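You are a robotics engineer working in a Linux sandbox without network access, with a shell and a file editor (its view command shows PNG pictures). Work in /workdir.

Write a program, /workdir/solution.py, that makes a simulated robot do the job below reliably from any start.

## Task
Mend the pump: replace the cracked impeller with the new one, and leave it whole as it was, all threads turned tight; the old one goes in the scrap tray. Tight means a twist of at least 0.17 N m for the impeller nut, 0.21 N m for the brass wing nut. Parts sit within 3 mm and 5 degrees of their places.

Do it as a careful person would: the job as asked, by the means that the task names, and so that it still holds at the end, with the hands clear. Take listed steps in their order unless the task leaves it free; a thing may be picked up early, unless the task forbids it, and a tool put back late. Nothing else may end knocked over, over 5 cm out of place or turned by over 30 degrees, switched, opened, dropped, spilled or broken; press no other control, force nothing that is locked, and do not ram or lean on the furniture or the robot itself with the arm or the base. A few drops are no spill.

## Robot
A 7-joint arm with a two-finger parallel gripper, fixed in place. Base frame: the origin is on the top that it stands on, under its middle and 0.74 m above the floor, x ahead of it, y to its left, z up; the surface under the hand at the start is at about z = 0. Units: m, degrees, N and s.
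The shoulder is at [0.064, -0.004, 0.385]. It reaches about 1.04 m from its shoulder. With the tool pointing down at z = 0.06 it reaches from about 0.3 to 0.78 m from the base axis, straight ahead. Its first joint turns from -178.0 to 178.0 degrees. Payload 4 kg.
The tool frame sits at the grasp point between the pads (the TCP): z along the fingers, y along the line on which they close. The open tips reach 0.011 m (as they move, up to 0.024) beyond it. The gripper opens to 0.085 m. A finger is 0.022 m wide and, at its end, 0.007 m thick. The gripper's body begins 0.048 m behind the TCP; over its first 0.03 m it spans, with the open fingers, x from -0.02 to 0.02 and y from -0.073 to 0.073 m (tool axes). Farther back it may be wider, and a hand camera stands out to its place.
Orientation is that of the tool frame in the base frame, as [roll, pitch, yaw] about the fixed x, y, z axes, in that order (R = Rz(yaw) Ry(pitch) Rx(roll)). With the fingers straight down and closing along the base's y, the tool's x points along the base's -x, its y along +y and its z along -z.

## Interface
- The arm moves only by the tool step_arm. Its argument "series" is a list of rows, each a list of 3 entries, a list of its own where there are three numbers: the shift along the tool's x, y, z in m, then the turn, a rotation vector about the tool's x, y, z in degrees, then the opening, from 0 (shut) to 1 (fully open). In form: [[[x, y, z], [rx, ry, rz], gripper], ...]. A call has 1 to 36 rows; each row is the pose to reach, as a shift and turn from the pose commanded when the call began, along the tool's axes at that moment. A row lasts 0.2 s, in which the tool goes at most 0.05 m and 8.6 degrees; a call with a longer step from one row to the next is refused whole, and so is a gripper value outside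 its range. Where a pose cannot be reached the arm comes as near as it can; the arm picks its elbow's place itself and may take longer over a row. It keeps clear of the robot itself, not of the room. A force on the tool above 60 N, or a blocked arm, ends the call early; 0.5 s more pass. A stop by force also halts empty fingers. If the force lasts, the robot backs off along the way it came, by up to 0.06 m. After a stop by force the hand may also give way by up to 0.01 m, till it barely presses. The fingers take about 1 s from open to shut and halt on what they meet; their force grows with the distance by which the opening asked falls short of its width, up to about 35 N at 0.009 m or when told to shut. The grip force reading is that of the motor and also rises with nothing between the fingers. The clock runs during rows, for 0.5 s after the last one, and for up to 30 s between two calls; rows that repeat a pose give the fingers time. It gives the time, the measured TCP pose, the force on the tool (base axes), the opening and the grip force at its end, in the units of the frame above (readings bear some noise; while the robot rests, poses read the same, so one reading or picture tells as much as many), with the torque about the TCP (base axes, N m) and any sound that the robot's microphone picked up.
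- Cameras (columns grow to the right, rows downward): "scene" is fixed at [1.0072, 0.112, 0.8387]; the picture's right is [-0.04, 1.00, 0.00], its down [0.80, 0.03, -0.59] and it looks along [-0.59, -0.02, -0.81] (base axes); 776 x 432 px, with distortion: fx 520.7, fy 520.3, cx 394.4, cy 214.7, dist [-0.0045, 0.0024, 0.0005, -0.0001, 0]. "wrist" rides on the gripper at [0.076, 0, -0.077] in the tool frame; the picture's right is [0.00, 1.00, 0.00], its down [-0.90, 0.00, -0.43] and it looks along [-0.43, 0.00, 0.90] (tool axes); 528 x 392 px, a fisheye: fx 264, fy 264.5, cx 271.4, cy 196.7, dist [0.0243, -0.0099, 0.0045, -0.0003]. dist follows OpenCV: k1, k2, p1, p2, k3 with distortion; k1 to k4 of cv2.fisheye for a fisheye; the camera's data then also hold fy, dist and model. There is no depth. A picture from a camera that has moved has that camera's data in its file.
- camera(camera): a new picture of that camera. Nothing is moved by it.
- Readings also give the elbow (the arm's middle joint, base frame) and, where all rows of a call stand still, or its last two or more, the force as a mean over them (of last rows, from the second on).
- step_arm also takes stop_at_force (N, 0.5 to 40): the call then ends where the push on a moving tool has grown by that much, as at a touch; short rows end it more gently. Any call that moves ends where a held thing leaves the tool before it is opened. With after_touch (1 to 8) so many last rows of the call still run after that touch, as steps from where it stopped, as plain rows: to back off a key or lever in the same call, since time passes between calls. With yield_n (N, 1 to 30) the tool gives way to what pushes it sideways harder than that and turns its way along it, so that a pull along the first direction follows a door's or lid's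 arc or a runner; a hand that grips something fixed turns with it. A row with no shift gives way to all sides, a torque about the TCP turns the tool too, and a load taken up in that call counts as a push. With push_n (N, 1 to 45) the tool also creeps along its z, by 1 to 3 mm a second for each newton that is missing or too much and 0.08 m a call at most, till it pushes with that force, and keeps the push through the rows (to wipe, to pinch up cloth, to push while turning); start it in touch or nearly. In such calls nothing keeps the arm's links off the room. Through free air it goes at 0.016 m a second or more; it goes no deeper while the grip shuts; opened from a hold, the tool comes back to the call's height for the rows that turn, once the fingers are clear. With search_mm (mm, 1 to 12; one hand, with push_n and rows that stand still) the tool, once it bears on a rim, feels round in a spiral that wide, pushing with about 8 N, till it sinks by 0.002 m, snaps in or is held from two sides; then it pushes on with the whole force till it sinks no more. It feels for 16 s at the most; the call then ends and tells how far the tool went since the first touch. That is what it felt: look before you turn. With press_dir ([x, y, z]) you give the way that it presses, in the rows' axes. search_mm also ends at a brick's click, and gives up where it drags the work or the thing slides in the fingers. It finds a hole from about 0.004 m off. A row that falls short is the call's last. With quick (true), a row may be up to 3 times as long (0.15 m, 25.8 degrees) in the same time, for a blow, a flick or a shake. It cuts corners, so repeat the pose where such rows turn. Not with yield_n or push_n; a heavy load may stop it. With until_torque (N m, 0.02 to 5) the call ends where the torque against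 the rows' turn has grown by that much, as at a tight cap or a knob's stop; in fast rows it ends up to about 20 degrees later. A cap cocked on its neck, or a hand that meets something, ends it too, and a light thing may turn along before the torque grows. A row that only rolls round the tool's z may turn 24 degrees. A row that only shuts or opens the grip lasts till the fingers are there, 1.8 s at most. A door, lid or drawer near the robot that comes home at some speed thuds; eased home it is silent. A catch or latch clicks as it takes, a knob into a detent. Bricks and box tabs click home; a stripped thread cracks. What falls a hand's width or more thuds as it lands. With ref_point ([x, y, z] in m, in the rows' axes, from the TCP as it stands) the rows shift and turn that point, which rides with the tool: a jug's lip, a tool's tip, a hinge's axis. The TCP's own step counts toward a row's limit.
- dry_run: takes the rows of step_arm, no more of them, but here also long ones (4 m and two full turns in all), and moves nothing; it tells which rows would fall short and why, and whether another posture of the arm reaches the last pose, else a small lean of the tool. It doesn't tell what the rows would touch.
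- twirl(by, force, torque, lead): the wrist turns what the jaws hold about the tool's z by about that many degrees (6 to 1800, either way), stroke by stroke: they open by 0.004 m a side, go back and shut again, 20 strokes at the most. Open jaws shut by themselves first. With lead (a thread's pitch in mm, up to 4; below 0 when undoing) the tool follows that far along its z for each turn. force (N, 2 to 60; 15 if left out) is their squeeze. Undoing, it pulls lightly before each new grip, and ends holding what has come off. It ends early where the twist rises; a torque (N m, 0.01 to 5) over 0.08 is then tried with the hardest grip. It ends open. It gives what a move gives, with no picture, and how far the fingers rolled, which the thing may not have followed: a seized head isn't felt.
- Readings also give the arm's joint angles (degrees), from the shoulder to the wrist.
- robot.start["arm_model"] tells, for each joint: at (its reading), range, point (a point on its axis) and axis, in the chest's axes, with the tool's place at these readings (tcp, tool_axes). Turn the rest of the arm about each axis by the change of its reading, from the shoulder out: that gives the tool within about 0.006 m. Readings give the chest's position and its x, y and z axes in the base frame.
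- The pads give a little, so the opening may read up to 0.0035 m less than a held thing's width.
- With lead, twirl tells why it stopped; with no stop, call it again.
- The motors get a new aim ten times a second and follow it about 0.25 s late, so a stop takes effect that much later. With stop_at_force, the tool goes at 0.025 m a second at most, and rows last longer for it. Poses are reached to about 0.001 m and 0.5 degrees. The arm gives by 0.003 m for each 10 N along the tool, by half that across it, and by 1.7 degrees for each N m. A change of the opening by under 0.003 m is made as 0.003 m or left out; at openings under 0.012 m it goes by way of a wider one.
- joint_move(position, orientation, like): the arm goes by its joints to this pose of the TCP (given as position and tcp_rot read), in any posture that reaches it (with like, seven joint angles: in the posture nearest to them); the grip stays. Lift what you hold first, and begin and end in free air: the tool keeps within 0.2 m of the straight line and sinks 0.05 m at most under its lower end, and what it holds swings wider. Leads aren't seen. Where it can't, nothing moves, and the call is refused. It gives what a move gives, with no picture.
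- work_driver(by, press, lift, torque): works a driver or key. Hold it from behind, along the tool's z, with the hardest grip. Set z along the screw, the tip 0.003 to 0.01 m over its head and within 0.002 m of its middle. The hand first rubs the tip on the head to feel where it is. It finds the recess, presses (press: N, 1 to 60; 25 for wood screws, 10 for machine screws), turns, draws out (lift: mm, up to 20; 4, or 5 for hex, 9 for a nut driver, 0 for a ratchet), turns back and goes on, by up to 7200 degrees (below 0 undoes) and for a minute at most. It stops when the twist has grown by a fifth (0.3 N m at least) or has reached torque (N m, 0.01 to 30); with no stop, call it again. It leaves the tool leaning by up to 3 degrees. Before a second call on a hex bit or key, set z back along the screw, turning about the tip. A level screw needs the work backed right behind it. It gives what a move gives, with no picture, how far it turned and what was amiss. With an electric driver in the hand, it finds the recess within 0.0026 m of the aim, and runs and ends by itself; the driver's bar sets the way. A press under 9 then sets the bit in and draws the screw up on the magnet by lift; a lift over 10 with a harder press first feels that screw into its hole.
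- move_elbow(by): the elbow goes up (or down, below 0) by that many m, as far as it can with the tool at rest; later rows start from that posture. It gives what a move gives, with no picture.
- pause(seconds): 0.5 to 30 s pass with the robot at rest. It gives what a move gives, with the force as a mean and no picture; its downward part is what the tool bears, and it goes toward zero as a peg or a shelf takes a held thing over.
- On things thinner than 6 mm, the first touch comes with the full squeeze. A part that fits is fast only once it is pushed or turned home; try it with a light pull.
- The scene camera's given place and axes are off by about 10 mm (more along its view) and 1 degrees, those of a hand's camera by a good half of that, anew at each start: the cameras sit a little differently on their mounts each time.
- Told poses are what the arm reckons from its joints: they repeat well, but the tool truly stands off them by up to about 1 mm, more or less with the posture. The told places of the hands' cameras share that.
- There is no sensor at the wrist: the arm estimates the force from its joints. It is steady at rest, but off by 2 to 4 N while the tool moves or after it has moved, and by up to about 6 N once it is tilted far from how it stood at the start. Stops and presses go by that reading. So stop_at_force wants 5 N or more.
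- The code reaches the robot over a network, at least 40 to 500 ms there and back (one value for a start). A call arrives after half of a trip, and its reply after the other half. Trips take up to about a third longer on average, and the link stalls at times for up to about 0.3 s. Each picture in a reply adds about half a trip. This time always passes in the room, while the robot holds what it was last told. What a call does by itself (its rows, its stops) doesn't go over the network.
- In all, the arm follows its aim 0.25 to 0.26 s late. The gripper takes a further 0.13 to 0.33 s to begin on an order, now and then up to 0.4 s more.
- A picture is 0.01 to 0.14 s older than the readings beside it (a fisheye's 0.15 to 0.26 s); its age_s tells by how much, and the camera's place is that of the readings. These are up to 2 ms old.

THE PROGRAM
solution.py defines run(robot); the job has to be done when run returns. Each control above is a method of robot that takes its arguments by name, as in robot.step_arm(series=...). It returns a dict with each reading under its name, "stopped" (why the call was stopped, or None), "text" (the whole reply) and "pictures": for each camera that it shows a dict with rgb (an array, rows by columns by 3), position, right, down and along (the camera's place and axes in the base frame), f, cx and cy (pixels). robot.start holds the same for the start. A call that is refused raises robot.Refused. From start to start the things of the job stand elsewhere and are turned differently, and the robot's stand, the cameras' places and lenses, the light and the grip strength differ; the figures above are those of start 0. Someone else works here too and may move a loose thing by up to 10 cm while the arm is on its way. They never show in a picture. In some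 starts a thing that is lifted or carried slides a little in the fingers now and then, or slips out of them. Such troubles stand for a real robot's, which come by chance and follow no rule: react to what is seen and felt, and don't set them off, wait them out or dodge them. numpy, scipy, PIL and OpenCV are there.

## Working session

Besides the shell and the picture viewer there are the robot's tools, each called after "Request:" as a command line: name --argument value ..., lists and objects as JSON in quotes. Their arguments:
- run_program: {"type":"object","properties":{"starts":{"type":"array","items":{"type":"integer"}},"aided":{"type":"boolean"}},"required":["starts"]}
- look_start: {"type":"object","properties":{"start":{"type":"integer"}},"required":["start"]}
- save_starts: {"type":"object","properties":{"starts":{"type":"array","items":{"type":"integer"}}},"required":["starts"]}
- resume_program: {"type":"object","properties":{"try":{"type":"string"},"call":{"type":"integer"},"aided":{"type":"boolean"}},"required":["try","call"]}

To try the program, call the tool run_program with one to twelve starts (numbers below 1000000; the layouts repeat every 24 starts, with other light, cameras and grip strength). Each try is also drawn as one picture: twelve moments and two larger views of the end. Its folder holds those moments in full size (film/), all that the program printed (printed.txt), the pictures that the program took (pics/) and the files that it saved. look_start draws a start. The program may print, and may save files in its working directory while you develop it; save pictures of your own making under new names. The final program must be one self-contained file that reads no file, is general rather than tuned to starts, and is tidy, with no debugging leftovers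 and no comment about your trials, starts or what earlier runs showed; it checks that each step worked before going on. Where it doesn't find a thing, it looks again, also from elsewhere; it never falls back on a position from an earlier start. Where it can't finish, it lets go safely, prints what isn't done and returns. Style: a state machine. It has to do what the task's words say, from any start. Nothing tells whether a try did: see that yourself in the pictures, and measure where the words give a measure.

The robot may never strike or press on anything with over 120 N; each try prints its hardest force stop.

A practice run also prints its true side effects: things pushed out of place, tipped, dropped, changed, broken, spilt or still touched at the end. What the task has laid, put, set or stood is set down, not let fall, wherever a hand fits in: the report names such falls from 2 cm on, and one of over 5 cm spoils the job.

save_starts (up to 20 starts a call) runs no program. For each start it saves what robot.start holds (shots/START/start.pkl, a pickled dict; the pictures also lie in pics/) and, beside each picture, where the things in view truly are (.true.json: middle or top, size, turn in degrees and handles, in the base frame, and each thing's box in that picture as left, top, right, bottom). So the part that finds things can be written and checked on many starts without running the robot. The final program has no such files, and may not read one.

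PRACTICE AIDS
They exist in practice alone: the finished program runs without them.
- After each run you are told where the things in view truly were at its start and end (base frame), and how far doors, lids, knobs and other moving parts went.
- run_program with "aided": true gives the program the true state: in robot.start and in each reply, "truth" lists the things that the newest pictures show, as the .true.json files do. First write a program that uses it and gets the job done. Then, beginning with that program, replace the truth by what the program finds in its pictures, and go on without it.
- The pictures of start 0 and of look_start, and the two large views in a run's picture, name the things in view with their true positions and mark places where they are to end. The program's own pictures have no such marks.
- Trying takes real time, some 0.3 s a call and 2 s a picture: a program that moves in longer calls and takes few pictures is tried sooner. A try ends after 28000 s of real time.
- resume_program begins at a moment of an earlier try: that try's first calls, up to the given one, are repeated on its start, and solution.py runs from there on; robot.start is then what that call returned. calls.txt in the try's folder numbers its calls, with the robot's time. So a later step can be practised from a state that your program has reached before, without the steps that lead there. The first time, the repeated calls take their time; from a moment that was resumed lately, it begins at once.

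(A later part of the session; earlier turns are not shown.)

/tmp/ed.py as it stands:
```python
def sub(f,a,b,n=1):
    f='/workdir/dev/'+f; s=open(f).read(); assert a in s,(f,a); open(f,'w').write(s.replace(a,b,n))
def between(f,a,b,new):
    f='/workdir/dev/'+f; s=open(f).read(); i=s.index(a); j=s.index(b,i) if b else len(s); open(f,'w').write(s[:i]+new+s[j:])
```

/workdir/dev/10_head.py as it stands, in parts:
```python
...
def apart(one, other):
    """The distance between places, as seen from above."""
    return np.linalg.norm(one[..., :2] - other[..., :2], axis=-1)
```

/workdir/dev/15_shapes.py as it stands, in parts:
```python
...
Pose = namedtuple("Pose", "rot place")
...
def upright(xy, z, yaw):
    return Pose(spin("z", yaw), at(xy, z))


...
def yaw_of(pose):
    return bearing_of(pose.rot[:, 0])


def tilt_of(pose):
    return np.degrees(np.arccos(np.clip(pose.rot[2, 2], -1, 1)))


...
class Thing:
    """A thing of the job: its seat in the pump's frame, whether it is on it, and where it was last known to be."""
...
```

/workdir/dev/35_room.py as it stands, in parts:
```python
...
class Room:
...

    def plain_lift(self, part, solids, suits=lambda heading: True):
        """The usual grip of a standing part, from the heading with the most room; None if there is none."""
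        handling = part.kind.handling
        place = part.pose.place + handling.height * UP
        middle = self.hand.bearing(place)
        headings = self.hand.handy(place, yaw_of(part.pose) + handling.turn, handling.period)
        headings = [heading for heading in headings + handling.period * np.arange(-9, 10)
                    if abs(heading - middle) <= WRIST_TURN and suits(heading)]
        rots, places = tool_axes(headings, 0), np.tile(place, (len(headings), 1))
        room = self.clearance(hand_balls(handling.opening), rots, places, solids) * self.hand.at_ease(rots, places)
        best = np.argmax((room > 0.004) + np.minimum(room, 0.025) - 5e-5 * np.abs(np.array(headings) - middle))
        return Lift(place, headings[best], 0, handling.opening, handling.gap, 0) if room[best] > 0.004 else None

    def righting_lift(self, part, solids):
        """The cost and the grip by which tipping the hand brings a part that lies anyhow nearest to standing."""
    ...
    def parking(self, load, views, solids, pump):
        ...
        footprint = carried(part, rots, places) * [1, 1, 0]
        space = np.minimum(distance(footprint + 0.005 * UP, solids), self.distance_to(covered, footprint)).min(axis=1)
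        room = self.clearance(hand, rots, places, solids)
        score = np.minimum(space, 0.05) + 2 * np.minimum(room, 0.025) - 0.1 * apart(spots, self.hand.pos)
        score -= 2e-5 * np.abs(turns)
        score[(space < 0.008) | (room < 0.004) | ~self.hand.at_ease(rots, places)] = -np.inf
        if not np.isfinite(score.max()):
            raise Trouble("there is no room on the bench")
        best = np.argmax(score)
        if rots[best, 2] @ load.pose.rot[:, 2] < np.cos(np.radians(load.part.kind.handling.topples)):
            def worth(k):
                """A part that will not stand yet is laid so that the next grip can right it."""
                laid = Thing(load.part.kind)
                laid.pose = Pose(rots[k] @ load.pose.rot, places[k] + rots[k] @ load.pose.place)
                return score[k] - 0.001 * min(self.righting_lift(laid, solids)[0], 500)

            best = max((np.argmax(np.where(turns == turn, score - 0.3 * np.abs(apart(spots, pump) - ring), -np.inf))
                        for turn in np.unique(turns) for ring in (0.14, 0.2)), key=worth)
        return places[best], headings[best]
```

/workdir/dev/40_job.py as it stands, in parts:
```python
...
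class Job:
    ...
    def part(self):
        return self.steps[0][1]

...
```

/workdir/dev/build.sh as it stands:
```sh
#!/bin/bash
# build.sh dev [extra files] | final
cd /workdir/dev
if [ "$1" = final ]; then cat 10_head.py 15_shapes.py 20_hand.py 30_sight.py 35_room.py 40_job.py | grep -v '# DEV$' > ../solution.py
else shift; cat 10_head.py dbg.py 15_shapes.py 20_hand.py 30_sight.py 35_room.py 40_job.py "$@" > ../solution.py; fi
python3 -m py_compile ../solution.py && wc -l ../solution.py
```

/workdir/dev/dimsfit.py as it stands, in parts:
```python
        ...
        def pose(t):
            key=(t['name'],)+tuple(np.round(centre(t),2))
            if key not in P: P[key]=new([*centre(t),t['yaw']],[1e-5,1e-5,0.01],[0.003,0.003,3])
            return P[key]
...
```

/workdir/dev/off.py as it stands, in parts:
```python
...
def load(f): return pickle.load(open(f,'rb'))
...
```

```bash
cd /workdir; cat dev/30_sight.py; cat dev/dbg.py; cat dev/t_mc.py; cat dev/off.py; cat dev/ed.py
```

```text
# ---------------------------------------------------------------- sight

ON_BENCH = np.array([0.01, 0.01, 0, 0, 0, 0.2])         # how far a fit may shift and turn a pose
ANYHOW = np.array([0.01, 0.01, 0.01, 0.2, 0.2, 0.2])
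MOUNT_SLACK = np.array([0.005, 0.005, 0.008, 0.01, 0.01, 0.01])

Sighting = namedtuple("Sighting", "pose quality")


def ramp(x, low, high):
    return np.clip((x - low) / (high - low), 0, 1).astype(np.float32)


def sample(image, pixels):
    flat = pixels.reshape(-1, 2)
    return ndimage.map_coordinates(image, [flat[:, 1], flat[:, 0]], order=1, mode="nearest").reshape(pixels.shape[:-1])


class View:
    """A picture of the hand camera, taken with the fingers wide open, and what its colours say.

    `shade` tells for each colour how surely a pixel has it; `relief` falls at the edge of such a thing.
    `mount` is the camera's shift and turn from where it is told to sit, shared by all views.
    """

    def __init__(self, picture, mount):
        self.picture, self.mount = picture, mount
        self.place = np.array(picture["position"], float)
        self.axes = Rotation.from_matrix(np.column_stack([picture[k] for k in ("right", "down", "along")])).as_matrix()
        self.focal = np.array([picture["f"], picture["fy"]])
        self.centre = np.array([picture["cx"], picture["cy"]])
        rows, cols = np.indices(picture["rgb"].shape[:2])
        across, down = np.abs(cols - self.centre[0]) / self.focal[0], (rows - self.centre[1]) / self.focal[1]
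        fingers = down > np.interp(across, [0, 0.2, 0.31, 0.47, 0.54, 0.72, 1], [0.5, 0.47, 0.11, 0.11, 0.28, 0.3, 0.55])
        self.clear = ndimage.binary_erosion(~fingers & (np.hypot(across, down) < 1.05), iterations=2).astype(np.float32)
        self.read_colours((self.clear > 0) & (np.hypot(across, down) < 0.6))

    def read_colours(self, middle):
        """Sorts the pixels by how they differ from the bench; ratios of colours hardly change in shadow."""
        self.logs = np.log(cv2.GaussianBlur(self.picture["rgb"].astype(np.float32), (0, 0), 0.8) + 6)
        red, green, blue = np.moveaxis(self.logs, 2, 0)
        red = np.where(red > np.log(254), np.maximum(red, green + np.median((red - green)[middle])), red)  # burnt out
        cool, rosy = blue - (red + green) / 2, red - green
        bench = middle & (green > np.median(green[middle]) - 0.3)
        bench &= np.abs(cool - np.percentile(cool[bench], 25)) < 0.06
        cool, rosy, light = (x - np.median(x[bench]) for x in (cool, rosy, green))
        nearby = (cv2.medianBlur(np.clip(128 + 500 * cool, 88, 143).astype(np.uint8), 111) - 128.0) / 500
        tray = ramp(rosy + 0.8 * cool, 0.25, 0.45)
        self.shade = {
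            "dark": ramp(light, -0.3, -0.7) * ramp(cool - nearby, -0.02, 0.06),
            "grey": ramp(cool - nearby, 0.025, 0.07) * ramp(light, -1.5, -1.1),
            "brass": ramp(cool, -0.2, -0.4) * (1 - tray),
            "red": tray,
            "bench": ramp(np.abs(cool + 0.045), 0.11, 0.08) * ramp(light, -1.4, -1.1) * (1 - tray)}
        self.relief = {"dark": np.exp(green) / -60, "hole": light / -0.8, "grey": np.clip(cool, -0.15, 0.2) / 0.09,
                       "brass": np.clip(cool, -0.7, 0.05) / -0.45 * (1 - tray), "red": tray}

    def without(self, solids, cells=()):
        """This view, blind where these solids and these cells of the bench are."""
        view, mask = copy.copy(self), self.outline(solids)[2]
        for pixel in self.project(np.reshape(cells, (-1, 3))):
            cv2.circle(mask, tuple(pixel.astype(int).tolist()), 7, 1, -1)
        view.clear = self.clear * (1 - cv2.dilate(mask, np.ones((3, 3), np.uint8)))
        return view

    def compared(self, earlier):
        """This view, with all that has grown lighter or cooler since one from the same place counted as grey."""
        view, change = copy.copy(self), self.logs - earlier.logs
        red, green, blue = np.moveaxis(change - np.median(change[self.clear > 0], axis=0), 2, 0)
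        cooler = cv2.GaussianBlur(blue - (red + green) / 2, (0, 0), 1.2) * (earlier.shade["bench"] > 0.5)
        changed = np.maximum(ramp(green, 0.1, 0.35), ramp(cooler, 0.025, 0.07))
        view.shade, view.relief = {**self.shade, "grey": changed}, {**self.relief, "grey": changed}
        return view

    def project(self, points, mount=None):
        mount = self.mount if mount is None else mount
        local = ((points - self.place) @ self.axes - mount[:3]) @ Rotation.from_rotvec(mount[3:]).as_matrix()
        off_axis = np.maximum(np.hypot(local[..., 0], local[..., 1]), 1e-9)
        angle = np.minimum(np.arctan2(off_axis, local[..., 2]), 1.5)
        bent = angle * np.polyval([*self.picture["dist"][::-1], 1], angle ** 2)
        return self.centre + self.focal * local[..., :2] * (bent / off_axis)[..., None]

    def outline(self, solids, spacing=2.0):
        """Points of these convex solids that lie on their joint silhouette, its normals, and its area as a mask."""
        mask = np.zeros(self.clear.shape, np.uint8)
        points, normals = [np.zeros((0, 3))], [np.zeros((0, 2))]
        for solid in solids:
            pixels = self.project(solid)
            hull = cv2.convexHull(pixels.astype(np.float32), returnPoints=False)[:, 0]
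            cv2.fillConvexPoly(mask, np.round(pixels[hull] * 16).astype(np.int32), 1, shift=4)
            loop = np.append(hull, hull[0])
            sides = np.diff(pixels[loop], axis=0)
            run = np.append(0, np.cumsum(np.linalg.norm(sides, axis=1) + 1e-6))
            steps = np.interp(np.arange(spacing / 2, run[-1], spacing), run, np.arange(len(loop)))
            side, share = steps.astype(int), (steps % 1)[:, None]
            points.append(solid[loop[side]] * (1 - share) + solid[loop[side + 1]] * share)
            normals.append(sides[side][:, ::-1] * [1, -1] / np.diff(run)[side, None])
        points, normals = np.vstack(points), np.vstack(normals)
        outside = self.project(points) + 2.2 * normals
        keep = (sample(mask, outside) == 0) & (sample(self.clear, outside) > 0.9)
        return points[keep], normals[keep], mask

    def edges(self, points, normals, colour, reach):
        """The picture's edge of that colour nearest to each point of an outline, and how clear it is."""
        pixels = self.project(points)
        offsets = np.arange(-reach - 2, reach + 2.1, 0.5)
        profile = sample(self.relief[colour], pixels[:, None] + offsets[:, None] * normals[:, None])
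        fall = np.clip(profile[:, :-4] - profile[:, 4:], 0, None)
        offsets = offsets[2:-2]
        best = offsets[np.argmax(fall * np.exp(-(offsets / reach) ** 2), axis=1)]
        weight = fall ** 2 * (np.abs(offsets - best[:, None]) < 1.6) + 1e-9
        found = pixels + (weight @ offsets / weight.sum(axis=1))[:, None] * normals
        return found, ramp(np.sqrt(weight.max(axis=1)), 0.12, 0.35)

    def matches(self, kind, pose, reach):
        """For each piece that shows: outline points in the thing's frame, normals, the edges found, their weight."""
        for piece in showing(kind, pose.rot):
            points, normals, _ = self.outline([put(solid, pose) for solid in piece.solids])
            if len(points):
                found, weight = self.edges(points, normals, piece.colour, reach)
                if piece.colour == "dark":
                    weight = weight * (1 - sample(self.shade["brass"], found + 2 * normals))
                yield (points - pose.place) @ pose.rot, normals, found, weight


def showing(kind, rot):
    """The pieces of a thing that can be seen from above when it lies so."""
    side = np.sign(rot[2, 2]) * (abs(rot[2, 2]) > 0.6)
    return [piece for piece in kind.pieces if piece.side_up in (None, side)]


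def core(piece):
    """Points just inside the corners of a piece."""
    corners = [solid[::max(1, len(solid) // 14)] for solid in piece.solids]
    return np.vstack([0.8 * points + 0.2 * points.mean(axis=0) for points in corners])


def filling(views, colour, points):
    """The share of these points (along the last axis but one) that show the colour."""
    shown, seen = 0.0, 0.1 * points.shape[-2]
    for view in views:
        pixels = view.project(points)
        clear = sample(view.clear, pixels)
        shown = shown + (clear * sample(view.shade[colour], pixels)).sum(axis=-1)
        seen = seen + clear.sum(axis=-1)
    return shown / seen * (1 + 0.1 / len(views))


def nudged(pose, change):
    return Pose(Rotation.from_rotvec(change[3:]).as_matrix() @ pose.rot, pose.place + change[:3])


def fit(views, kind, pose, slack=ON_BENCH, reaches=(5, 3, 2, 2), calibrate=False):
    """Draws a thing's outline onto the edges in the views; `calibrate` corrects the camera's mount as well."""
    if kind.period < 90 and abs(pose.rot[2, 2]) > 0.99:
        slack = slack * [1, 1, 1, 1, 1, 0]
    free, mount = np.flatnonzero(np.concatenate([slack, MOUNT_SLACK * calibrate])), views[0].mount
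    state = np.concatenate([np.zeros(6), mount / MOUNT_SLACK])

    def misses(state, matches):
        now = nudged(pose, state[:6] * slack)
        return np.concatenate([((view.project(put(points, now), state[6:] * MOUNT_SLACK) - found) * normals).sum(1)
                               for view, points, normals, found, _ in matches])

    for reach in reaches:
        matches = [(view, *match) for view in views
                   for match in view.matches(kind, nudged(pose, state[:6] * slack), reach)]
        if not matches:
            return Sighting(pose, 0.0)
        clearness = np.concatenate([match[4] for match in matches])
        miss = misses(state, matches)
        slope = np.column_stack([(misses(state + 0.01 * np.eye(12)[k], matches) - miss) / 0.01 for k in free])
        step = np.zeros(len(free))
        for _ in range(4):
            weighted = slope.T * clearness / (1 + ((miss + slope @ step) * 3 / reach) ** 2)
            step = -np.linalg.solve(weighted @ slope + np.eye(len(free)), weighted @ miss + state[free])
        state[free] += step
        mount[:] = state[6:] * MOUNT_SLACK
    support = np.sum(clearness * ramp(np.abs(misses(state, matches)), 1.6, 0.6)) / (len(clearness) + 5)
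    pose = nudged(pose, state[:6] * slack)
    body = showing(kind, pose.rot)[0]
    return Sighting(pose, support * filling(views, body.colour, put(core(body), pose)))


def hex_yaw(views, pose):
    """The yaw of a standing impeller, from the six dark corners of its bore."""
    angles = np.arange(0, 360, 2.0)
    wave = 0j
    for view, radius in itertools.product(views, (0.0062, 0.0066, 0.007)):
        ring = pose.place + np.column_stack([radius * unit(angles).T, np.full(len(angles), NEW.height)])
        wave += sample(view.relief["hole"], view.project(ring)) @ np.exp(6j * np.radians(angles))
    return np.angle(wave, deg=True) / 6 - 30


def grid(centre, radius, cell):
    steps = np.arange(-radius, radius + cell / 2, cell)
    return np.stack(np.meshgrid(steps + centre[0], steps + centre[1], indexing="ij"), axis=-1)


def at_height(places, z):
    return np.concatenate([places, np.full(places.shape[:-1] + (1,), z)], axis=-1)


def patches(views, kind, centre, radius, heights):
    """Points round the centre that have the thing's colour over its size and no farther, the likeliest first."""
    places = grid(centre, radius + 2 * kind.radius, kind.radius / 4)
    points = np.stack([at_height(places, z) for z in heights])
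    colour = filling(views, kind.pieces[0].colour, points[..., None, :])
    response = ndimage.gaussian_filter(colour, (0, 2.4, 2.4)) - ndimage.gaussian_filter(colour, (0, 6.5, 6.5))
    peak = (response == ndimage.maximum_filter(response, (5, 7, 7))) & (response > 0.1)
    peak &= np.linalg.norm(places - centre[:2], axis=-1) < radius
    return points[peak][np.argsort(-response[peak])]


def resting_poses(views, kind, place, floor):
    """For each way of lying, the poses about this place that the colours bear out best."""
    shifts = at_height(grid(place, 0.4 * kind.radius, 0.1 * kind.radius).reshape(-1, 2), 0)
    for turn, tip in kind.rests:
        rest = spin("zx", [turn, tip])
        period = kind.period if tip % 180 == 0 else 360
        yaws = np.arange(0, period if period > 90 else 1, 10)
        rots = spin("z", yaws) @ rest
        offsets = -rots[:, :, 2] * [1, 1, 0] * kind.height / 2 + [0, 0, floor - (np.vstack(kind.shape) @ rest[2]).min()]
        body = showing(kind, rest)[0]
        points = np.einsum("yij,pj->ypi", rots, core(body)) + offsets[:, None]
        score = filling(views, body.colour, points[:, None] + shifts[:, None])
        order = np.argsort(-score.max(axis=1))
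        others = [k for k in order if abs(wrap(yaws[k] - yaws[order[0]], period)) > 0.2 * period]
        for k in [order[0]] + others[:1]:
            yield Pose(rots[k], np.average(shifts, axis=0, weights=np.exp(40 * score[k])) + offsets[k])


def any_poses(views, kind, place, floor):
    """Poses of any tilt about this place and above the floor, bred to fill the thing's colour."""
    rng = np.random.default_rng(0)
    body, middle = Piece(kind.shape, kind.pieces[0].colour), np.array([0, 0, kind.height / 2])
    points, families, brood = core(body) - middle, 40, 40
    rots, places = Rotation.random(families, random_state=1).as_matrix(), np.tile(place, (families, 1))
    for spread in 0.6 * 0.7 ** np.arange(7):
        turns = Rotation.from_rotvec(rng.normal(0, spread, (families * brood, 3))).as_matrix()
        new_rots = turns.reshape(families, brood, 3, 3) @ rots[:, None]
        new_places = places[:, None] + rng.normal(0, 0.5 * spread * kind.radius, (families, brood, 3))
        new_rots[:, 0], new_places[:, 0] = rots, places
        clouds = np.einsum("fbij,pj->fbpi", new_rots, points) + new_places[:, :, None]
        score = filling(views, body.colour, clouds) - 20 * np.clip(floor - clouds[..., 2].min(axis=-1), 0, None)
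        best = np.arange(families), score.argmax(axis=1)
        rots, places, score = new_rots[best], new_places[best], score[best]
    return [Pose(rots[k], places[k] - rots[k] @ middle) for k in np.argsort(-score)[:8]]


def best_of(sightings):
    return max(sightings, key=lambda sighting: sighting.quality, default=Sighting(None, 0.0))


def turned(kind, pose, angle):
    """The pose, turned about the vertical through the thing's middle."""
    middle, rot = put([0, 0, kind.height / 2], pose), spin("z", angle)
    return Pose(rot @ pose.rot, middle + rot @ (pose.place - middle))


def find(views, kind, centre, radius, floor=0.0):
    """The best sighting of a thing that rests on a level floor within this circle."""
    best = best_of(fit(views, kind, pose)
                   for place in patches(views, kind, centre, radius, [floor + kind.height / 2])[:4]
                   for pose in resting_poses(views, kind, place, floor))
    if best.pose is None:
        return best
    period = kind.period if abs(best.pose.rot[2, 2]) > 0.99 else 360
    return best_of([best] + [fit(views, kind, turned(kind, best.pose, angle), reaches=(8, 5, 3, 2, 2))
                             for angle in range(0, period * (period > 90), 20)])


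def find_askew(views, kind, centre, radius, low, high):
    """The best sighting of a thing that lies anyhow within this circle and between these heights."""
    heights = np.arange(low + kind.height / 2, high, kind.height / 3)
    return best_of(fit(views, kind, pose, ANYHOW, (8, 5, 3, 2, 2))
                   for place in patches(views, kind, centre, radius, heights)[:2]
                   for pose in any_poses(views, kind, place, low))


import pickle as _pk, time as _tm
_N = [0]
_TRUTH = []
def trace(hand, reply):
    hand.time = reply['time']
    known=('time','position','tcp_rot','contact_force','wrist_torque','finger_gap','gripper_force','joint angles','elbow','chest','joints allow','mean force','truth','taken')
    ex=[l for l in reply['text'].split('\n') if not l.startswith(known) and 'as much as was asked' not in l and 'amount asked' not in l]
    if ex: log('   !!', reply['time'], ' | '.join(ex)[:300])
    with open('trace.txt','a') as f: print(reply['time'],reply['position'],reply['tcp_rot'],reply['contact_force'],reply['wrist_torque'],reply['finger_gap'],reply['gripper_force'],reply['joint angles'],(reply['stopped'] or '')[:60],file=f)
def dump(tag, reply, extra=None):
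    _N[0]+=1
    r=dict(reply); r['extra']=extra
    _pk.dump(r,open(f'{_N[0]:03d}_{tag}.pkl','wb'))
    _TRUTH[:]=reply.get('truth',[])
    return reply
def log(*a):
    with open('log.txt','a') as f: print(*[np.round(x,4) if isinstance(x,(np.ndarray,float,np.floating)) else x for x in a],file=f)
_NAMES={'wing nut':'brass wing nut','housing':'pump housing','new impeller':'impeller','scrap tray':'scrap tray inside'}
def report(eye, thing, seen):
    m=thing.middle(); ts=[t for t in _TRUTH if t['name']==_NAMES.get(thing.kind.name,thing.kind.name)]
    if thing.kind is HOUSING: m=put([0,-0.017,0.026],thing.pose)
    s=''
    if ts:
        t=min(ts,key=lambda t:np.linalg.norm(np.array(t.get('centre',t.get('top')))-m))
        s='ERR %s yaw %.0f truetilt %s'%(np.round((m-t.get('centre',t.get('top')))*1000),wrap(yaw_of(thing.pose)-t['yaw'],thing.kind.period),t.get('tilt'))
    log('  found#%d'%_N[0],thing.kind.name,m,'tilt %.0f q%.2f'%(tilt_of(thing.pose),seen.quality),'fitted' if thing.fitted else '',s)
exec(open('/workdir/dev/off.py').read())
def trace(*a): pass
def log(*a): print(*a)
for f in ('20_hand','35_room','40_job'): exec(open(f'/workdir/dev/{f}.py').read())
class R:
    def __init__(s,o): s.start=o
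K=dict(wing=WING,nut=NUT,new=NEW,housing=HOUSING)
rng=np.random.default_rng(0)
jobs=[]
for d,(m,pump) in list(CAL.items())[::3]:
    job=Job(R(load(glob.glob(d+'/001_*.pkl')[0]))); eye=job.eye; eye.mount[:]=m
    cal=[view(f,eye.mount) for f in sorted(glob.glob(d+'/*_cal.pkl'))[:6]]
    eye.map_bench(pump,cal); eye.pump_views=[cal[2],cal[4]]; job.bare=eye.bare(eye.pump_views); job.hand.pos=pump.place; jobs.append(job)
for k in sys.argv[1].split(','):
    kind=K[k]; res=[]; t0=time.time()
    for n in range(int(sys.argv[2])):
        job=jobs[n%len(jobs)]; eye=job.eye; pump=eye.pump
        sol=eye.solids(but=[t for t in eye.things if t.kind is NEW or t.kind is OLD or (t.fitted and (k!='wing' or t.kind is WING))])
        part=Thing(kind,np.zeros(3))
        while True:
            turn,tip=kind.rests[rng.integers(len(kind.rests))]; rot=spin('z',rng.uniform(0,360))@spin('zx',[turn,tip])
            r=rng.uniform(0.06,0.09+kind.radius*2); c=pump.place+at(r*unit(rng.uniform(0,360)),0)
            part.pose=Pose(rot,c-rot[:,2]*[1,1,0]*kind.height/2-UP*(np.vstack(kind.shape)@rot[2]).min())
            pts=np.vstack(part.solids())
            if distance(pts,sol).min()>0.002 and eye.room.distance_to(eye.room.walls,pts).min()>0 and not eye.floor_under(c): break
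        seq=[]
        for it in range(5):
            if tilt_of(part.pose)<1 and eye.room.plain_lift(part,sol): seq.append('ok'); break
            cost,lift=eye.room.righting_lift(part,sol)
            if lift is None: seq.append('STUCK'); break
            rot=tool_axes(lift.heading,lift.pitch); L=Load(part,Pose(rot.T@part.pose.rot,(part.pose.place-lift.place)@rot),lift)
            try: p,h=eye.room.parking(L,job.bare,sol,pump.place)
            except Trouble: seq.append('NOROOM'); break
            rot=tool_axes(h,lift.release); part.pose=Pose(rot@L.pose.rot,p+rot@L.pose.place); t=tilt_of(part.pose); seq.append('%.0f>%.0f:%.0f'%(lift.pitch,lift.release,t))
            lying=np.array([x for _,x in kind.rests[1:]]); rest=0 if t<=kind.handling.topples else lying[np.abs(lying-t).argmin()]
            ax=np.cross([0,0,1],part.pose.rot[:,2]); m=part.middle()
            rot=Rotation.from_rotvec(ax/max(np.linalg.norm(ax),1e-9)*np.radians(rest-t)).as_matrix()@part.pose.rot
            part.pose=Pose(rot,at(m,0)-rot[:,2]*[1,1,0]*kind.height/2-UP*(np.vstack(kind.shape)@rot[2]).min())
        res.append('r%.0f t%d %s'%(r*1000,tip,' '.join(seq)))
    print(k,'%.0fs'%(time.time()-t0),'stuck',sum('ok' not in x for x in res),'/',len(res)); print(' | '.join(sorted(res,key=lambda x:int(x[1:].split()[0]))))
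import sys,pickle,glob,os,time
for f in ('10_head','15_shapes','30_sight'): exec(open(f'/workdir/dev/{f}.py').read())
def load(f): return pickle.load(open(f,'rb'))
def view(f,mount): 
    o=load(f); v=View(o['pictures']['wrist'],mount); v.truth=o.get('truth',[]); v.name=f; return v
def tr(v,name): return [t for t in v.truth if t['name']==name]
def centre(t):
    c=np.array(t['centre'][:2])
    if t['name']=='pump housing': c=c+0.017*unit(t['yaw']+90)
    if t['name']=='pump motor': c=c-0.008*unit(t['yaw']+90)
    return c
def draw(v,pts,s=3,box=None,size=None,extra=()):
    im=(255*(v.picture['rgb'][...,::-1]/255.)**0.7).astype(np.uint8); px=v.project(pts)
    if box is None:
        c=(px.min(0)+px.max(0))/2; w=int(max((px.max(0)-px.min(0)).max()/2+10,20))
    else: c,w=box
    s=size/(2*w); M=np.array([[s,0,-(c[0]-w)*s],[0,s,-(c[1]-w)*s]]); im=cv2.warpAffine(im,M,(size,size),flags=cv2.INTER_CUBIC)
    for p in px: cv2.circle(im,tuple(np.round((p-c+w)*s).astype(int)),1,(0,255,0),-1)
    for p in extra: cv2.circle(im,tuple(np.round((p-c+w)*s).astype(int)),1,(0,0,255),-1)
    return im
def sheet(ims,cols,out='/workdir/v/t.png'):
    ims=list(ims)
    while len(ims)%cols: ims.append(np.zeros_like(ims[0]))
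    cv2.imwrite(out,np.vstack([np.hstack(ims[i:i+cols]) for i in range(0,len(ims),cols)]))

MOUNTS=pickle.load(open('/workdir/dev/fit.pk','rb'))[1]
def show(v,kind,pose,size=260):
    pts=[v.outline([put(s,pose) for s in p.solids])[0] for p in showing(kind,pose.rot)]
    pts=np.vstack(pts+[pose.place[None]]); return draw(v,pts,size=size)
def label(im,t): cv2.putText(im,t,(3,14),0,0.45,(0,255,255),1); return im
CAL={d:(m,Pose(r,p)) for d,(m,r,p) in pickle.load(open('/workdir/dev/cal.pk','rb')).items()}
MOUNTS={d:m for d,(m,p) in CAL.items()}
def sub(f,a,b,n=1):
    f='/workdir/dev/'+f; s=open(f).read(); assert a in s,(f,a); open(f,'w').write(s.replace(a,b,n))
def between(f,a,b,new):
    f='/workdir/dev/'+f; s=open(f).read(); i=s.index(a); j=s.index(b,i) if b else len(s); open(f,'w').write(s[:i]+new+s[j:])
```

```bash
cd /workdir; cat > /tmp/e.py <<'EOF'
exec(open('/workdir/dev/ed.py').read())
between('35_room.py','        best = np.argmax(score)\n        if rots[best',None,'''
        def worth(k):
            """The part is laid so that the next grip can take it, or right it if it will not stand yet."""
            laid = Thing(load.part.kind)
            laid.pose = Pose(rots[k] @ load.pose.rot, places[k] + rots[k] @ load.pose.place)
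            if tilt_of(laid.pose) > laid.kind.handling.topples:
                return score[k] - 0.001 * min(self.righting_lift(laid, solids)[0], 500)
            laid.pose = upright(spots[k], 0, yaw_of(laid.pose))
            return score[k] - (self.plain_lift(laid, solids, least=0.01) is None)

        best = max((np.argmax(np.where(turns == turn, score - 0.3 * np.abs(apart(spots, pump) - ring), -np.inf))
                    for turn in np.unique(turns) for ring in (0.15, 0.2)), key=worth)
        return places[best], headings[best]


''')
sub('35_room.py','def plain_lift(self, part, solids, suits=lambda heading: True):','def plain_lift(self, part, solids, suits=lambda heading: True, least=0.004):')
sub('35_room.py','np.argmax((room > 0.004) + np','np.argmax((room > least) + np')
sub('35_room.py','if room[best] > 0.004 else None','if room[best] > least else None')
EOF
python3 /tmp/e.py; dev/build.sh dev; timeout 500 python3 dev/t_mc.py wing 24
```

```text
1399 ../solution.py
wing 87s stuck 9 / 24
r72 t180 STUCK | r77 t180 STUCK | r78 t90 STUCK | r80 t122 STUCK | r81 t122 -15>15:92 -45>45:0 ok | r81 t122 STUCK | r82 t90 60>0:90 0>0:90 0>0:90 0>0:90 0>0:90 | r83 t90 60>-30:0 ok | r86 t180 -45>45:90 -30>60:0 ok | r89 t90 STUCK | r91 t90 -15>0:90 -45>45:0 ok | r92 t0 -15>-15:0 ok | r94 t90 -15>60:15 ok | r94 t122 STUCK | r96 t122 -15>-45:92 60>-30:0 ok | r96 t0 -15>-15:0 ok | r96 t90 60>-30:0 ok | r103 t122 STUCK | r103 t122 0>-30:92 60>-30:0 ok | r103 t122 60>-45:17 ok | r104 t90 -15>0:90 -45>45:0 ok | r106 t122 -15>15:92 60>-30:0 ok | r107 t180 -15>60:105 -30>60:0 ok | r110 t0 -15>-15:0 ok
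```

Request:
run_program --starts '[1,8,5]' --aided true

```text
start 1: the program ran to its end; ended at 1481 s after 465 calls; force stops 0; side effects: none; picture: runs/024_start1/film.png
truly, at the start (base frame, m): impeller middle [0.376, -0.135, 0.013], turned -4.0 degrees; pump housing middle [0.551, 0.142, 0.104], turned 45.0 degrees; impeller nut middle [0.539, 0.154, 0.116], turned 45.0 degrees; brass wing nut middle [0.495, 0.11, 0.12], turned 45.0 degrees; brass wing nut middle [0.583, 0.198, 0.12], turned 45.0 degrees; scrap tray inside top [0.712, 0.334, 0.004], turned 41.0 degrees; pump motor middle [0.533, 0.16, 0.061], turned 45.0 degrees
truly, at the end (base frame, m): impeller middle [0.539, 0.155, 0.096], turned 45.0 degrees; pump housing middle [0.551, 0.143, 0.104], turned 45.0 degrees; impeller nut middle [0.539, 0.154, 0.116], turned -155.0 degrees; brass wing nut middle [0.495, 0.11, 0.12], turned 95.0 degrees; brass wing nut middle [0.583, 0.199, 0.12], turned -72.0 degrees; cracked impeller middle [0.714, 0.335, 0.017], turned 57.0 degrees; scrap tray inside top [0.712, 0.334, 0.004], turned 41.0 degrees; pump motor middle [0.533, 0.16, 0.061], turned 45.0 degrees; drain pump leaflet middle [0.429, 0.456, 0.133], turned 32.0 degrees; scrap tray middle [0.712, 0.334, 0.016], turned 41.0 degrees
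Trouble in strip: the arm stopped: stopped in row 5: the held thing left the tool; the commanded pose is now the measured one
Trouble in recover: the fingers missed the wing nut
Trouble in build: the arm stopped: stopped in row 3: the held thing left the tool; the commanded pose is now the measured one
Trouble in build: the arm stopped: stopped in row 13: the held thing left the tool; the commanded pose is now the measured one
The pump is mended and tight; the cracked impeller is in the scrap tray.

start 8: the program ran to its end; ended at 1344 s after 433 calls; force stops 0; side effects: none; picture: runs/024_start8/film.png
truly, at the start (base frame, m): impeller middle [0.14, -0.22, 0.013], turned 28.0 degrees; pump housing middle [0.49, -0.289, 0.104], turned 0.0 degrees; impeller nut middle [0.49, -0.272, 0.116], turned 0.0 degrees; brass wing nut middle [0.428, -0.272, 0.12], turned 0.0 degrees; brass wing nut middle [0.552, -0.272, 0.12], turned 0.0 degrees; scrap tray inside top [0.74, -0.267, 0.004], turned -4.0 degrees; pump motor middle [0.49, -0.264, 0.061], turned 0.0 degrees
truly, at the end (base frame, m): pump housing middle [0.49, -0.29, 0.104], turned 0.0 degrees; impeller nut middle [0.49, -0.272, 0.116], turned 131.0 degrees; brass wing nut middle [0.428, -0.272, 0.12], turned -130.0 degrees; brass wing nut middle [0.552, -0.272, 0.12], turned -108.0 degrees; cracked impeller middle [0.74, -0.268, 0.017], turned 8.0 degrees; scrap tray inside top [0.74, -0.267, 0.004], turned -4.0 degrees; pump motor middle [0.49, -0.264, 0.061], turned 0.0 degrees; scrap tray middle [0.74, -0.267, 0.016], turned -4.0 degrees; drain pump leaflet middle [0.588, 0.045, 0.133], turned -5.0 degrees
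Trouble in strip: the arm stopped: stopped in row 7: the held thing left the tool; the commanded pose is now the measured one
Trouble in build: the wing nut does not go on
The pump is mended and tight; the cracked impeller is in the scrap tray.

start 5: the program ran to its end; ended at 1148 s after 343 calls; force stops 0; side effects: none; picture: runs/024_start5/film.png
truly, at the start (base frame, m): impeller middle [0.449, 0.385, 0.013], turned 178.0 degrees; pump housing middle [0.339, 0.49, 0.104], turned 90.0 degrees; impeller nut middle [0.322, 0.49, 0.116], turned 90.0 degrees; brass wing nut middle [0.322, 0.428, 0.12], turned 90.0 degrees; brass wing nut middle [0.322, 0.552, 0.12], turned 90.0 degrees; scrap tray inside top [0.317, 0.74, 0.004], turned 86.0 degrees; pump motor middle [0.314, 0.49, 0.061], turned 90.0 degrees
truly, at the end (base frame, m): pump housing middle [0.34, 0.49, 0.104], turned 90.0 degrees; impeller nut middle [0.322, 0.49, 0.116], turned -143.0 degrees; brass wing nut middle [0.322, 0.428, 0.12], turned -26.0 degrees; brass wing nut middle [0.322, 0.552, 0.12], turned -20.0 degrees; cracked impeller middle [0.317, 0.743, 0.017], turned 100.0 degrees; scrap tray inside top [0.317, 0.74, 0.004], turned 86.0 degrees; pump motor middle [0.314, 0.49, 0.061], turned 90.0 degrees; drain pump leaflet middle [0.03, 0.55, 0.133], turned 80.0 degrees; scrap tray middle [0.317, 0.74, 0.016], turned 86.0 degrees
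The pump is mended and tight; the cracked impeller is in the scrap tray.
```

```bash
cd /workdir; ls runs/024_start1 | head -20; cut -c1-210 runs/024_start1/log.txt | grep -v '  pump '
```

```text
001_v.pkl
002_v.pkl
003_v.pkl
004_v.pkl
005_v.pkl
006_v.pkl
007_v.pkl
008_v.pkl
009_v.pkl
010_v.pkl
011_v.pkl
012_v.pkl
013_v.pkl
014_v.pkl
015_v.pkl
016_v.pkl
017_v.pkl
018_v.pkl
019_v.pkl
020_v.pkl
== survey wing nut 0.0
survey 0.6578 [0.5387 0.155  0.    ] 45.5023 [-7.0469 -1.9628 14.2647 -2.5492  2.9029 -0.4775]
== next_step wing nut 38.0
== strip wing nut 49.7
  grasp wing nut [0.4953 0.1109 0.1442] 30.5598
  down -0.0002 [0.4687 0.025  0.0345] -60.0
  look wing nut [0.4693 0.0254] 0.4824 0.0
  found#11 wing nut [0.4697 0.0251 0.01  ] tilt 0 q0.48  ERR [-0.  0.  0.] yaw -0 truetilt 0
== next_step wing nut 196.1
== strip wing nut 204.8
  grasp wing nut [0.5818 0.1996 0.1444] 25.9513
   !! 331.6 heard: thud | stopped in row 5: the held thing left the tool; the commanded pose is now the measured one
TROUBLE strip the arm stopped: stopped in row 5: the held thing left the tool; the commanded pose is now the measured one 331.6
== recover wing nut 331.6
  look wing nut [0.5686 0.2428] 0.8163 0.0
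  found#15 wing nut [0.5593 0.2559 0.0078] tilt 90 q0.82  ERR [ 0.  1. -0.] yaw -1 truetilt 90
  look wing nut [0.5593 0.2559] 0.799 0.0
  found#17 wing nut [0.5594 0.2555 0.0078] tilt 90 q0.80  ERR [ 0.  0. -0.] yaw -1 truetilt 90
  righting 90.0 Lift(place=array([0.55899024, 0.25879098, 0.02685768]), heading=np.float64(88.38064902346576), pitch=np.float64(-15.0), opening=np.float64(0.040999999999999995), gap=np.float64(0.019), release=n
  grasp wing nut [0.5592 0.2585 0.0271] 60.9681
  down -0.003 [0.547  0.3045 0.0301] -0.0499
  look wing nut [0.5489 0.305 ] 0.8852 0.0
  found#19 wing nut [0.5486 0.305  0.0078] tilt 90 q0.89  ERR [-0.  1.  1.] yaw 1 truetilt 90
  righting 90.0 Lift(place=array([0.5495648 , 0.30338395, 0.02628134]), heading=np.float64(120.63036318970873), pitch=np.float64(15.0), opening=np.float64(0.05074269949157041), gap=np.float64(0.0287426994915704
  grasp wing nut [0.549  0.3032 0.026 ] 88.8438
TROUBLE recover the fingers missed the wing nut 413.2
== recover wing nut 413.2
  look wing nut [0.5486 0.305 ] 0.7529 0.0
  found#21 wing nut [0.5418 0.3232 0.01  ] tilt 0 q0.75  ERR [-0.  1.  0.] yaw 1 truetilt 0
  look wing nut [0.5418 0.3232] 0.5737 0.0
  found#23 wing nut [0.5418 0.3231 0.01  ] tilt 0 q0.57  ERR [-0.  1. -0.] yaw 2 truetilt 0
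== strip wing nut 457.9
  look wing nut [0.5418 0.3231] 0.5568 0.0
  found#27 wing nut [0.5416 0.3232 0.01  ] tilt 0 q0.56  ERR [-0.  1.  0.] yaw 0 truetilt 0
== next_step housing 468.1
== strip housing 479.6
  grasp housing [0.5394 0.1548 0.1351] -2.4373
  down 0.0009 [0.6887 0.125  0.057 ] 0.0
  look housing [0.6894 0.1255] 0.8381 0.0
  found#31 housing [0.6995 0.113  0.026 ] tilt 0 q0.84  ERR [-1.  1.  0.] yaw 1 truetilt 0
== next_step impeller nut 518.7
== strip impeller nut 527.9
  grasp impeller nut [0.5388 0.1556 0.1341] -47.4373
  down 0.0004 [0.5487 0.005  0.0255] 0.0
  look impeller nut [0.5489 0.0052] 0.901 0.0
  found#35 impeller nut [0.5501 0.0057 0.0075] tilt 0 q0.90  ERR [ 0.  1. -1.] yaw -1 truetilt 0
== next_step cracked impeller 658.5
== scrap cracked impeller 666.8
  look scrap tray [0.7146 0.342 ] 0.3873 0.0
  found#39 scrap tray [0.712 0.334 0.016] tilt 0 q0.39  ERR [-0.  0. 12.] yaw 1 truetilt None
  grasp cracked impeller [0.5386 0.1552 0.1239] -2.4373
  down 0.0014 [0.712 0.334 0.044] 0.0
  look cracked impeller [0.714  0.3354] 0.8004 0.0
  found#41 cracked impeller [0.7132 0.3353 0.0165] tilt 0 q0.80  ERR [-1.  0. -1.] yaw 1 truetilt 0
== next_step new impeller 711.8
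== build new impeller 721.0
  look new impeller [ 0.3768 -0.1379] 0.8163 0.0
  found#45 new impeller [ 0.3758 -0.1338  0.0125] tilt 0 q0.82  ERR [-0.  1. -0.] yaw 1 truetilt 0
  grasp new impeller [ 0.3762 -0.1337  0.0392] -10.1795
  rests -0.0003 0 0
== next_step impeller nut 760.1
== build impeller nut 769.3
  look impeller nut [0.5501 0.0057] 0.8846 0.0
  found#49 impeller nut [0.5501 0.0058 0.0075] tilt 0 q0.88  ERR [ 0.  1. -1.] yaw -1 truetilt 0
  grasp impeller nut [0.5497 0.0058 0.0254] -0.673
  rests 0.0005 0 0
  twists [0.0, 0.2, 0.52]
== next_step housing 906.8
== build housing 915.5
  look housing [0.6882 0.1257] 0.8475 0.0
  found#53 housing [0.6997 0.1132 0.026 ] tilt 0 q0.85  ERR [-0.  1.  0.] yaw 1 truetilt 0
  grasp housing [0.6886 0.126  0.0565] 0.3624
  rests -0.0001 0 0
== next_step wing nut 954.7
== build wing nut 963.9
  look wing nut [0.4697 0.0251] 0.4584 0.0
  found#57 wing nut [0.4702 0.0253 0.01  ] tilt 0 q0.46  ERR [0. 0. 0.] yaw 1 truetilt 0
  grasp wing nut [0.47   0.0251 0.0345] -60.0281
   !! 987.8 heard: thud | stopped in row 3: the held thing left the tool; the commanded pose is now the measured one
TROUBLE build the arm stopped: stopped in row 3: the held thing left the tool; the commanded pose is now the measured one 987.8
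== recover wing nut 987.8
  look wing nut [0.4732 0.0335] 0.5186 0.0
  found#59 wing nut [0.4721 0.0283 0.01  ] tilt 0 q0.52  ERR [0. 0. 0.] yaw -0 truetilt 0
  look wing nut [0.4721 0.0283] 0.4879 0.0
  found#61 wing nut [0.4723 0.0285 0.01  ] tilt 0 q0.49  ERR [0. 0. 0.] yaw -1 truetilt 0
== build wing nut 1016.9
  look wing nut [0.4723 0.0285] 0.4879 0.0
  found#65 wing nut [0.4722 0.0285 0.01  ] tilt 0 q0.49  ERR [0. 0. 0.] yaw -0 truetilt 0
  grasp wing nut [0.4723 0.0284 0.0344] -56.3591
   !! 1042.2 heard: thud | stopped in row 13: the held thing left the tool; the commanded pose is now the measured one
TROUBLE build the arm stopped: stopped in row 13: the held thing left the tool; the commanded pose is now the measured one 1042.2
== recover wing nut 1042.2
  look wing nut [0.4834 0.0673] 0.5564 0.0
  found#67 wing nut [0.4828 0.0593 0.01  ] tilt 0 q0.56  ERR [-0.  0.  0.] yaw 2 truetilt 0
  look wing nut [0.4828 0.0593] 0.5778 0.0
  found#69 wing nut [0.4826 0.0594 0.01  ] tilt 0 q0.58  ERR [-0.  0.  0.] yaw 2 truetilt 0
  righting 0.0 Lift(place=array([0.47833318, 0.05704394, 0.03426591]), heading=np.float64(-151.27987533708935), pitch=np.float64(-15.0), opening=np.float64(0.025599999999999998), gap=np.float64(0.0036), release
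  grasp wing nut [0.4779 0.057  0.0342] -159.0448
  down 0.0005 [0.4714 0.0209 0.0343] -59.4105
  look wing nut [0.4686 0.0249] 0.472 0.0
  found#71 wing nut [0.4687 0.026  0.01  ] tilt 0 q0.47  ERR [-0.  1.  0.] yaw -0 truetilt 0
== build wing nut 1123.0
  look wing nut [0.4687 0.026 ] 0.4497 0.0
  found#75 wing nut [0.4687 0.026  0.01  ] tilt 0 q0.45  ERR [-0.  1.  0.] yaw -0 truetilt 0
  grasp wing nut [0.4689 0.0253 0.0349] -60.0764
  rests 0.0003 0 0
  twists [0.0, 0.02, -0.01, -0.01, 0.01, 0.0, 0.04, 0.1, 0.47]
== next_step wing nut 1289.6
== build wing nut 1297.4
  look wing nut [0.5416 0.3232] 0.5866 0.0
  found#79 wing nut [0.5417 0.3233 0.01  ] tilt 0 q0.59  ERR [-0.  1.  0.] yaw 1 truetilt 0
  grasp wing nut [0.5416 0.3234 0.0343] -127.2256
  rests 0.0028 0 0
  twists [0.0, 0.0, -0.04, -0.01, -0.21, 0.04, 0.09, 0.29, 0.31, 0.71]
== next_step  1470.4
== inspect  1477.8
  inspect 0.6188 [0.4951 0.1112 0.1085]
  inspect 0.7392 [0.5831 0.1993 0.1089]
```

```bash
cd /workdir; cut -c1-210 runs/024_start8/log.txt | grep -v '  pump ' | grep -v '  look'; grep '  pump ' runs/024_start8/log.txt
```

```text
== survey wing nut 0.0
survey 0.6619 [ 0.489  -0.2728  0.    ] -0.0882 [ 1.4868 -3.2302  0.1297  0.3057 -5.6195 -9.4072]
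== next_step wing nut 36.9
== strip wing nut 48.1
  grasp wing nut [ 0.4267 -0.2725  0.1445] 34.8886
  down 0.0003 [ 0.359  -0.3428  0.0345] -30.0
  found#11 wing nut [ 0.3581 -0.3425  0.01  ] tilt 0 q0.61  ERR [-1. -0.  0.] yaw -0 truetilt 0
== next_step wing nut 192.6
== strip wing nut 200.9
  grasp wing nut [ 0.5509 -0.2732  0.1445] 29.3691
   !! 328.7 stopped in row 7: the held thing left the tool; the commanded pose is now the measured one
TROUBLE strip the arm stopped: stopped in row 7: the held thing left the tool; the commanded pose is now the measured one 328.7
== recover wing nut 328.7
  found#15 wing nut [ 0.5978 -0.3637  0.01  ] tilt 0 q0.83  ERR [-1. -1.  0.] yaw -1 truetilt 0
  found#17 wing nut [ 0.5977 -0.3641  0.01  ] tilt 0 q0.83  ERR [-1. -1.  0.] yaw -0 truetilt 0
== strip wing nut 357.5
  found#21 wing nut [ 0.5977 -0.3641  0.01  ] tilt 0 q0.82  ERR [-1. -1.  0.] yaw -0 truetilt 0
== next_step housing 365.3
== strip housing 373.7
  grasp housing [ 0.4888 -0.2728  0.1347] 2.3721
  down -0.0002 [ 0.459  -0.4228  0.057 ] 30.0
  found#25 housing [ 0.4629 -0.4399  0.026 ] tilt 0 q0.88  ERR [-1. -1.  0.] yaw -1 truetilt 0
== next_step impeller nut 409.9
== strip impeller nut 418.7
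  grasp impeller nut [ 0.4897 -0.2724  0.1344] -42.6279
  down -0.0002 [ 0.559  -0.1428  0.0255] 0.0
  found#29 impeller nut [ 0.5581 -0.1439  0.0075] tilt 0 q0.93  ERR [-1. -2. -1.] yaw -1 truetilt 0
== next_step cracked impeller 549.6
== scrap cracked impeller 557.9
  found#33 scrap tray [ 0.7385 -0.2684  0.016 ] tilt 0 q0.39  ERR [-1. -1. 12.] yaw 0 truetilt None
  grasp cracked impeller [ 0.4891 -0.273   0.1239] 2.3721
  down 0.0011 [ 0.7385 -0.2684  0.044 ] 0.0
  found#35 cracked impeller [ 0.7389 -0.27    0.0165] tilt 0 q0.84  ERR [-1. -2. -1.] yaw -1 truetilt 0
== next_step new impeller 600.9
== build new impeller 609.7
  found#39 new impeller [ 0.1388 -0.2207  0.0125] tilt 0 q0.81  ERR [-1. -1. -0.] yaw 1 truetilt 0
  righting 0.0 Lift(place=array([ 0.13749263, -0.22529391,  0.03999407]), heading=np.float64(73.7791298904719), pitch=np.float64(15.0), opening=np.float64(0.045), gap=np.float64(0.023), release=np.int64(15))
  grasp new impeller [ 0.1371 -0.2255  0.04  ] 144.7907
  down 0.0005 [ 0.2978 -0.2381  0.04  ] -30.4102
  found#41 new impeller [ 0.2988 -0.2449  0.0125] tilt 0 q0.82  ERR [-1. -1. -0.] yaw 1 truetilt 0
  grasp new impeller [ 0.2991 -0.2453  0.0394] 16.6913
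  rests -0.0001 0 0
== next_step impeller nut 693.6
== build impeller nut 702.5
  found#45 impeller nut [ 0.5584 -0.1439  0.0075] tilt 0 q0.92  ERR [-1. -2. -1.] yaw -1 truetilt 0
  grasp impeller nut [ 0.5585 -0.144   0.025 ] 1.1263
  rests 0.0005 0 0
  twists [0.0, 0.23, 0.01, 0.45]
== next_step housing 840.6
== build housing 849.3
  found#49 housing [ 0.4631 -0.4397  0.026 ] tilt 0 q0.88  ERR [-1. -1.  0.] yaw -1 truetilt 0
  grasp housing [ 0.4585 -0.4235  0.0572] 0.0967
  rests 0.0005 0 0
== next_step wing nut 885.9
== build wing nut 894.1
  found#53 wing nut [ 0.3584 -0.3428  0.01  ] tilt 0 q0.68  ERR [-1. -1.  0.] yaw -0 truetilt 0
  grasp wing nut [ 0.3582 -0.3428  0.0341] -30.0749
  rests 0.0048 0 0
  rests 0.0048 [-0.0002  0.0014] 0
  rests 0.0098 [ 0.0002 -0.0014] 0
  rests 0.0049 [-0.0014 -0.0002] 0
  rests 0.0092 [0.0014 0.0002] 0
TROUBLE build the wing nut does not go on 953.0
== recover wing nut 953.0
  down 0.0049 [ 0.359  -0.3428  0.0345] -30.0
  found#55 wing nut [ 0.3586 -0.3431  0.01  ] tilt 0 q0.69  ERR [-1. -1.  0.] yaw -1 truetilt 0
  found#57 wing nut [ 0.3586 -0.343   0.01  ] tilt 0 q0.68  ERR [-1. -1.  0.] yaw 0 truetilt 0
== build wing nut 1001.6
  found#61 wing nut [ 0.3587 -0.3427  0.01  ] tilt 0 q0.66  ERR [-1. -1.  0.] yaw -0 truetilt 0
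  grasp wing nut [ 0.3587 -0.3429  0.0342] -30.4899
  rests -0.0004 0 0
  twists [0.0, 0.02, -0.02, -0.03, 0.01, 0.02, 0.05, 0.2, 0.21, 0.37]
== next_step wing nut 1162.8
== build wing nut 1170.2
  found#65 wing nut [ 0.5978 -0.3637  0.01  ] tilt 0 q0.77  ERR [-1. -1.  0.] yaw 0 truetilt 0
  grasp wing nut [ 0.5975 -0.364   0.0342] 30.1071
  rests 0.0017 0 0
  twists [0.0, 0.12, -0.01, 0.02, 0.01, 0.17, 0.03, 0.13, 0.3, 0.37]
== next_step  1334.4
== inspect  1341.5
  inspect 0.7169 [ 0.4268 -0.2726  0.1089]
  inspect 0.8008 [ 0.5511 -0.2737  0.1093]
  pump 0.7114 [ 0.1138 -0.0454] 0.0386
  pump 0.7962 [ 0.0266 -0.2436] 0.091
  pump 0.864 [-0.2498 -0.2775] 0.0226
  pump 0.8768 [-0.1179 -0.2413] 0.0185
  pump 0.5954 [-0.2053 -0.3626] -0.0739
  pump 0.556 [-0.3336 -0.5   ] -0.0813
  pump 0.7508 [-0.2472 -0.4752] -0.0059
  pump 0.5941 [-0.2337 -0.425 ] -0.0319
  pump 0.6087 [-0.1149 -0.5015] -0.1161
  pump 0.879 [ 0.1048 -0.5061] -0.0493
  pump 0.8691 [ 0.0239 -0.2602] -0.1099
  pump 0.7947 [-0.1889 -0.6289] 0.0419
  pump 0.7131 [-0.1593 -0.7261] -0.1113
```

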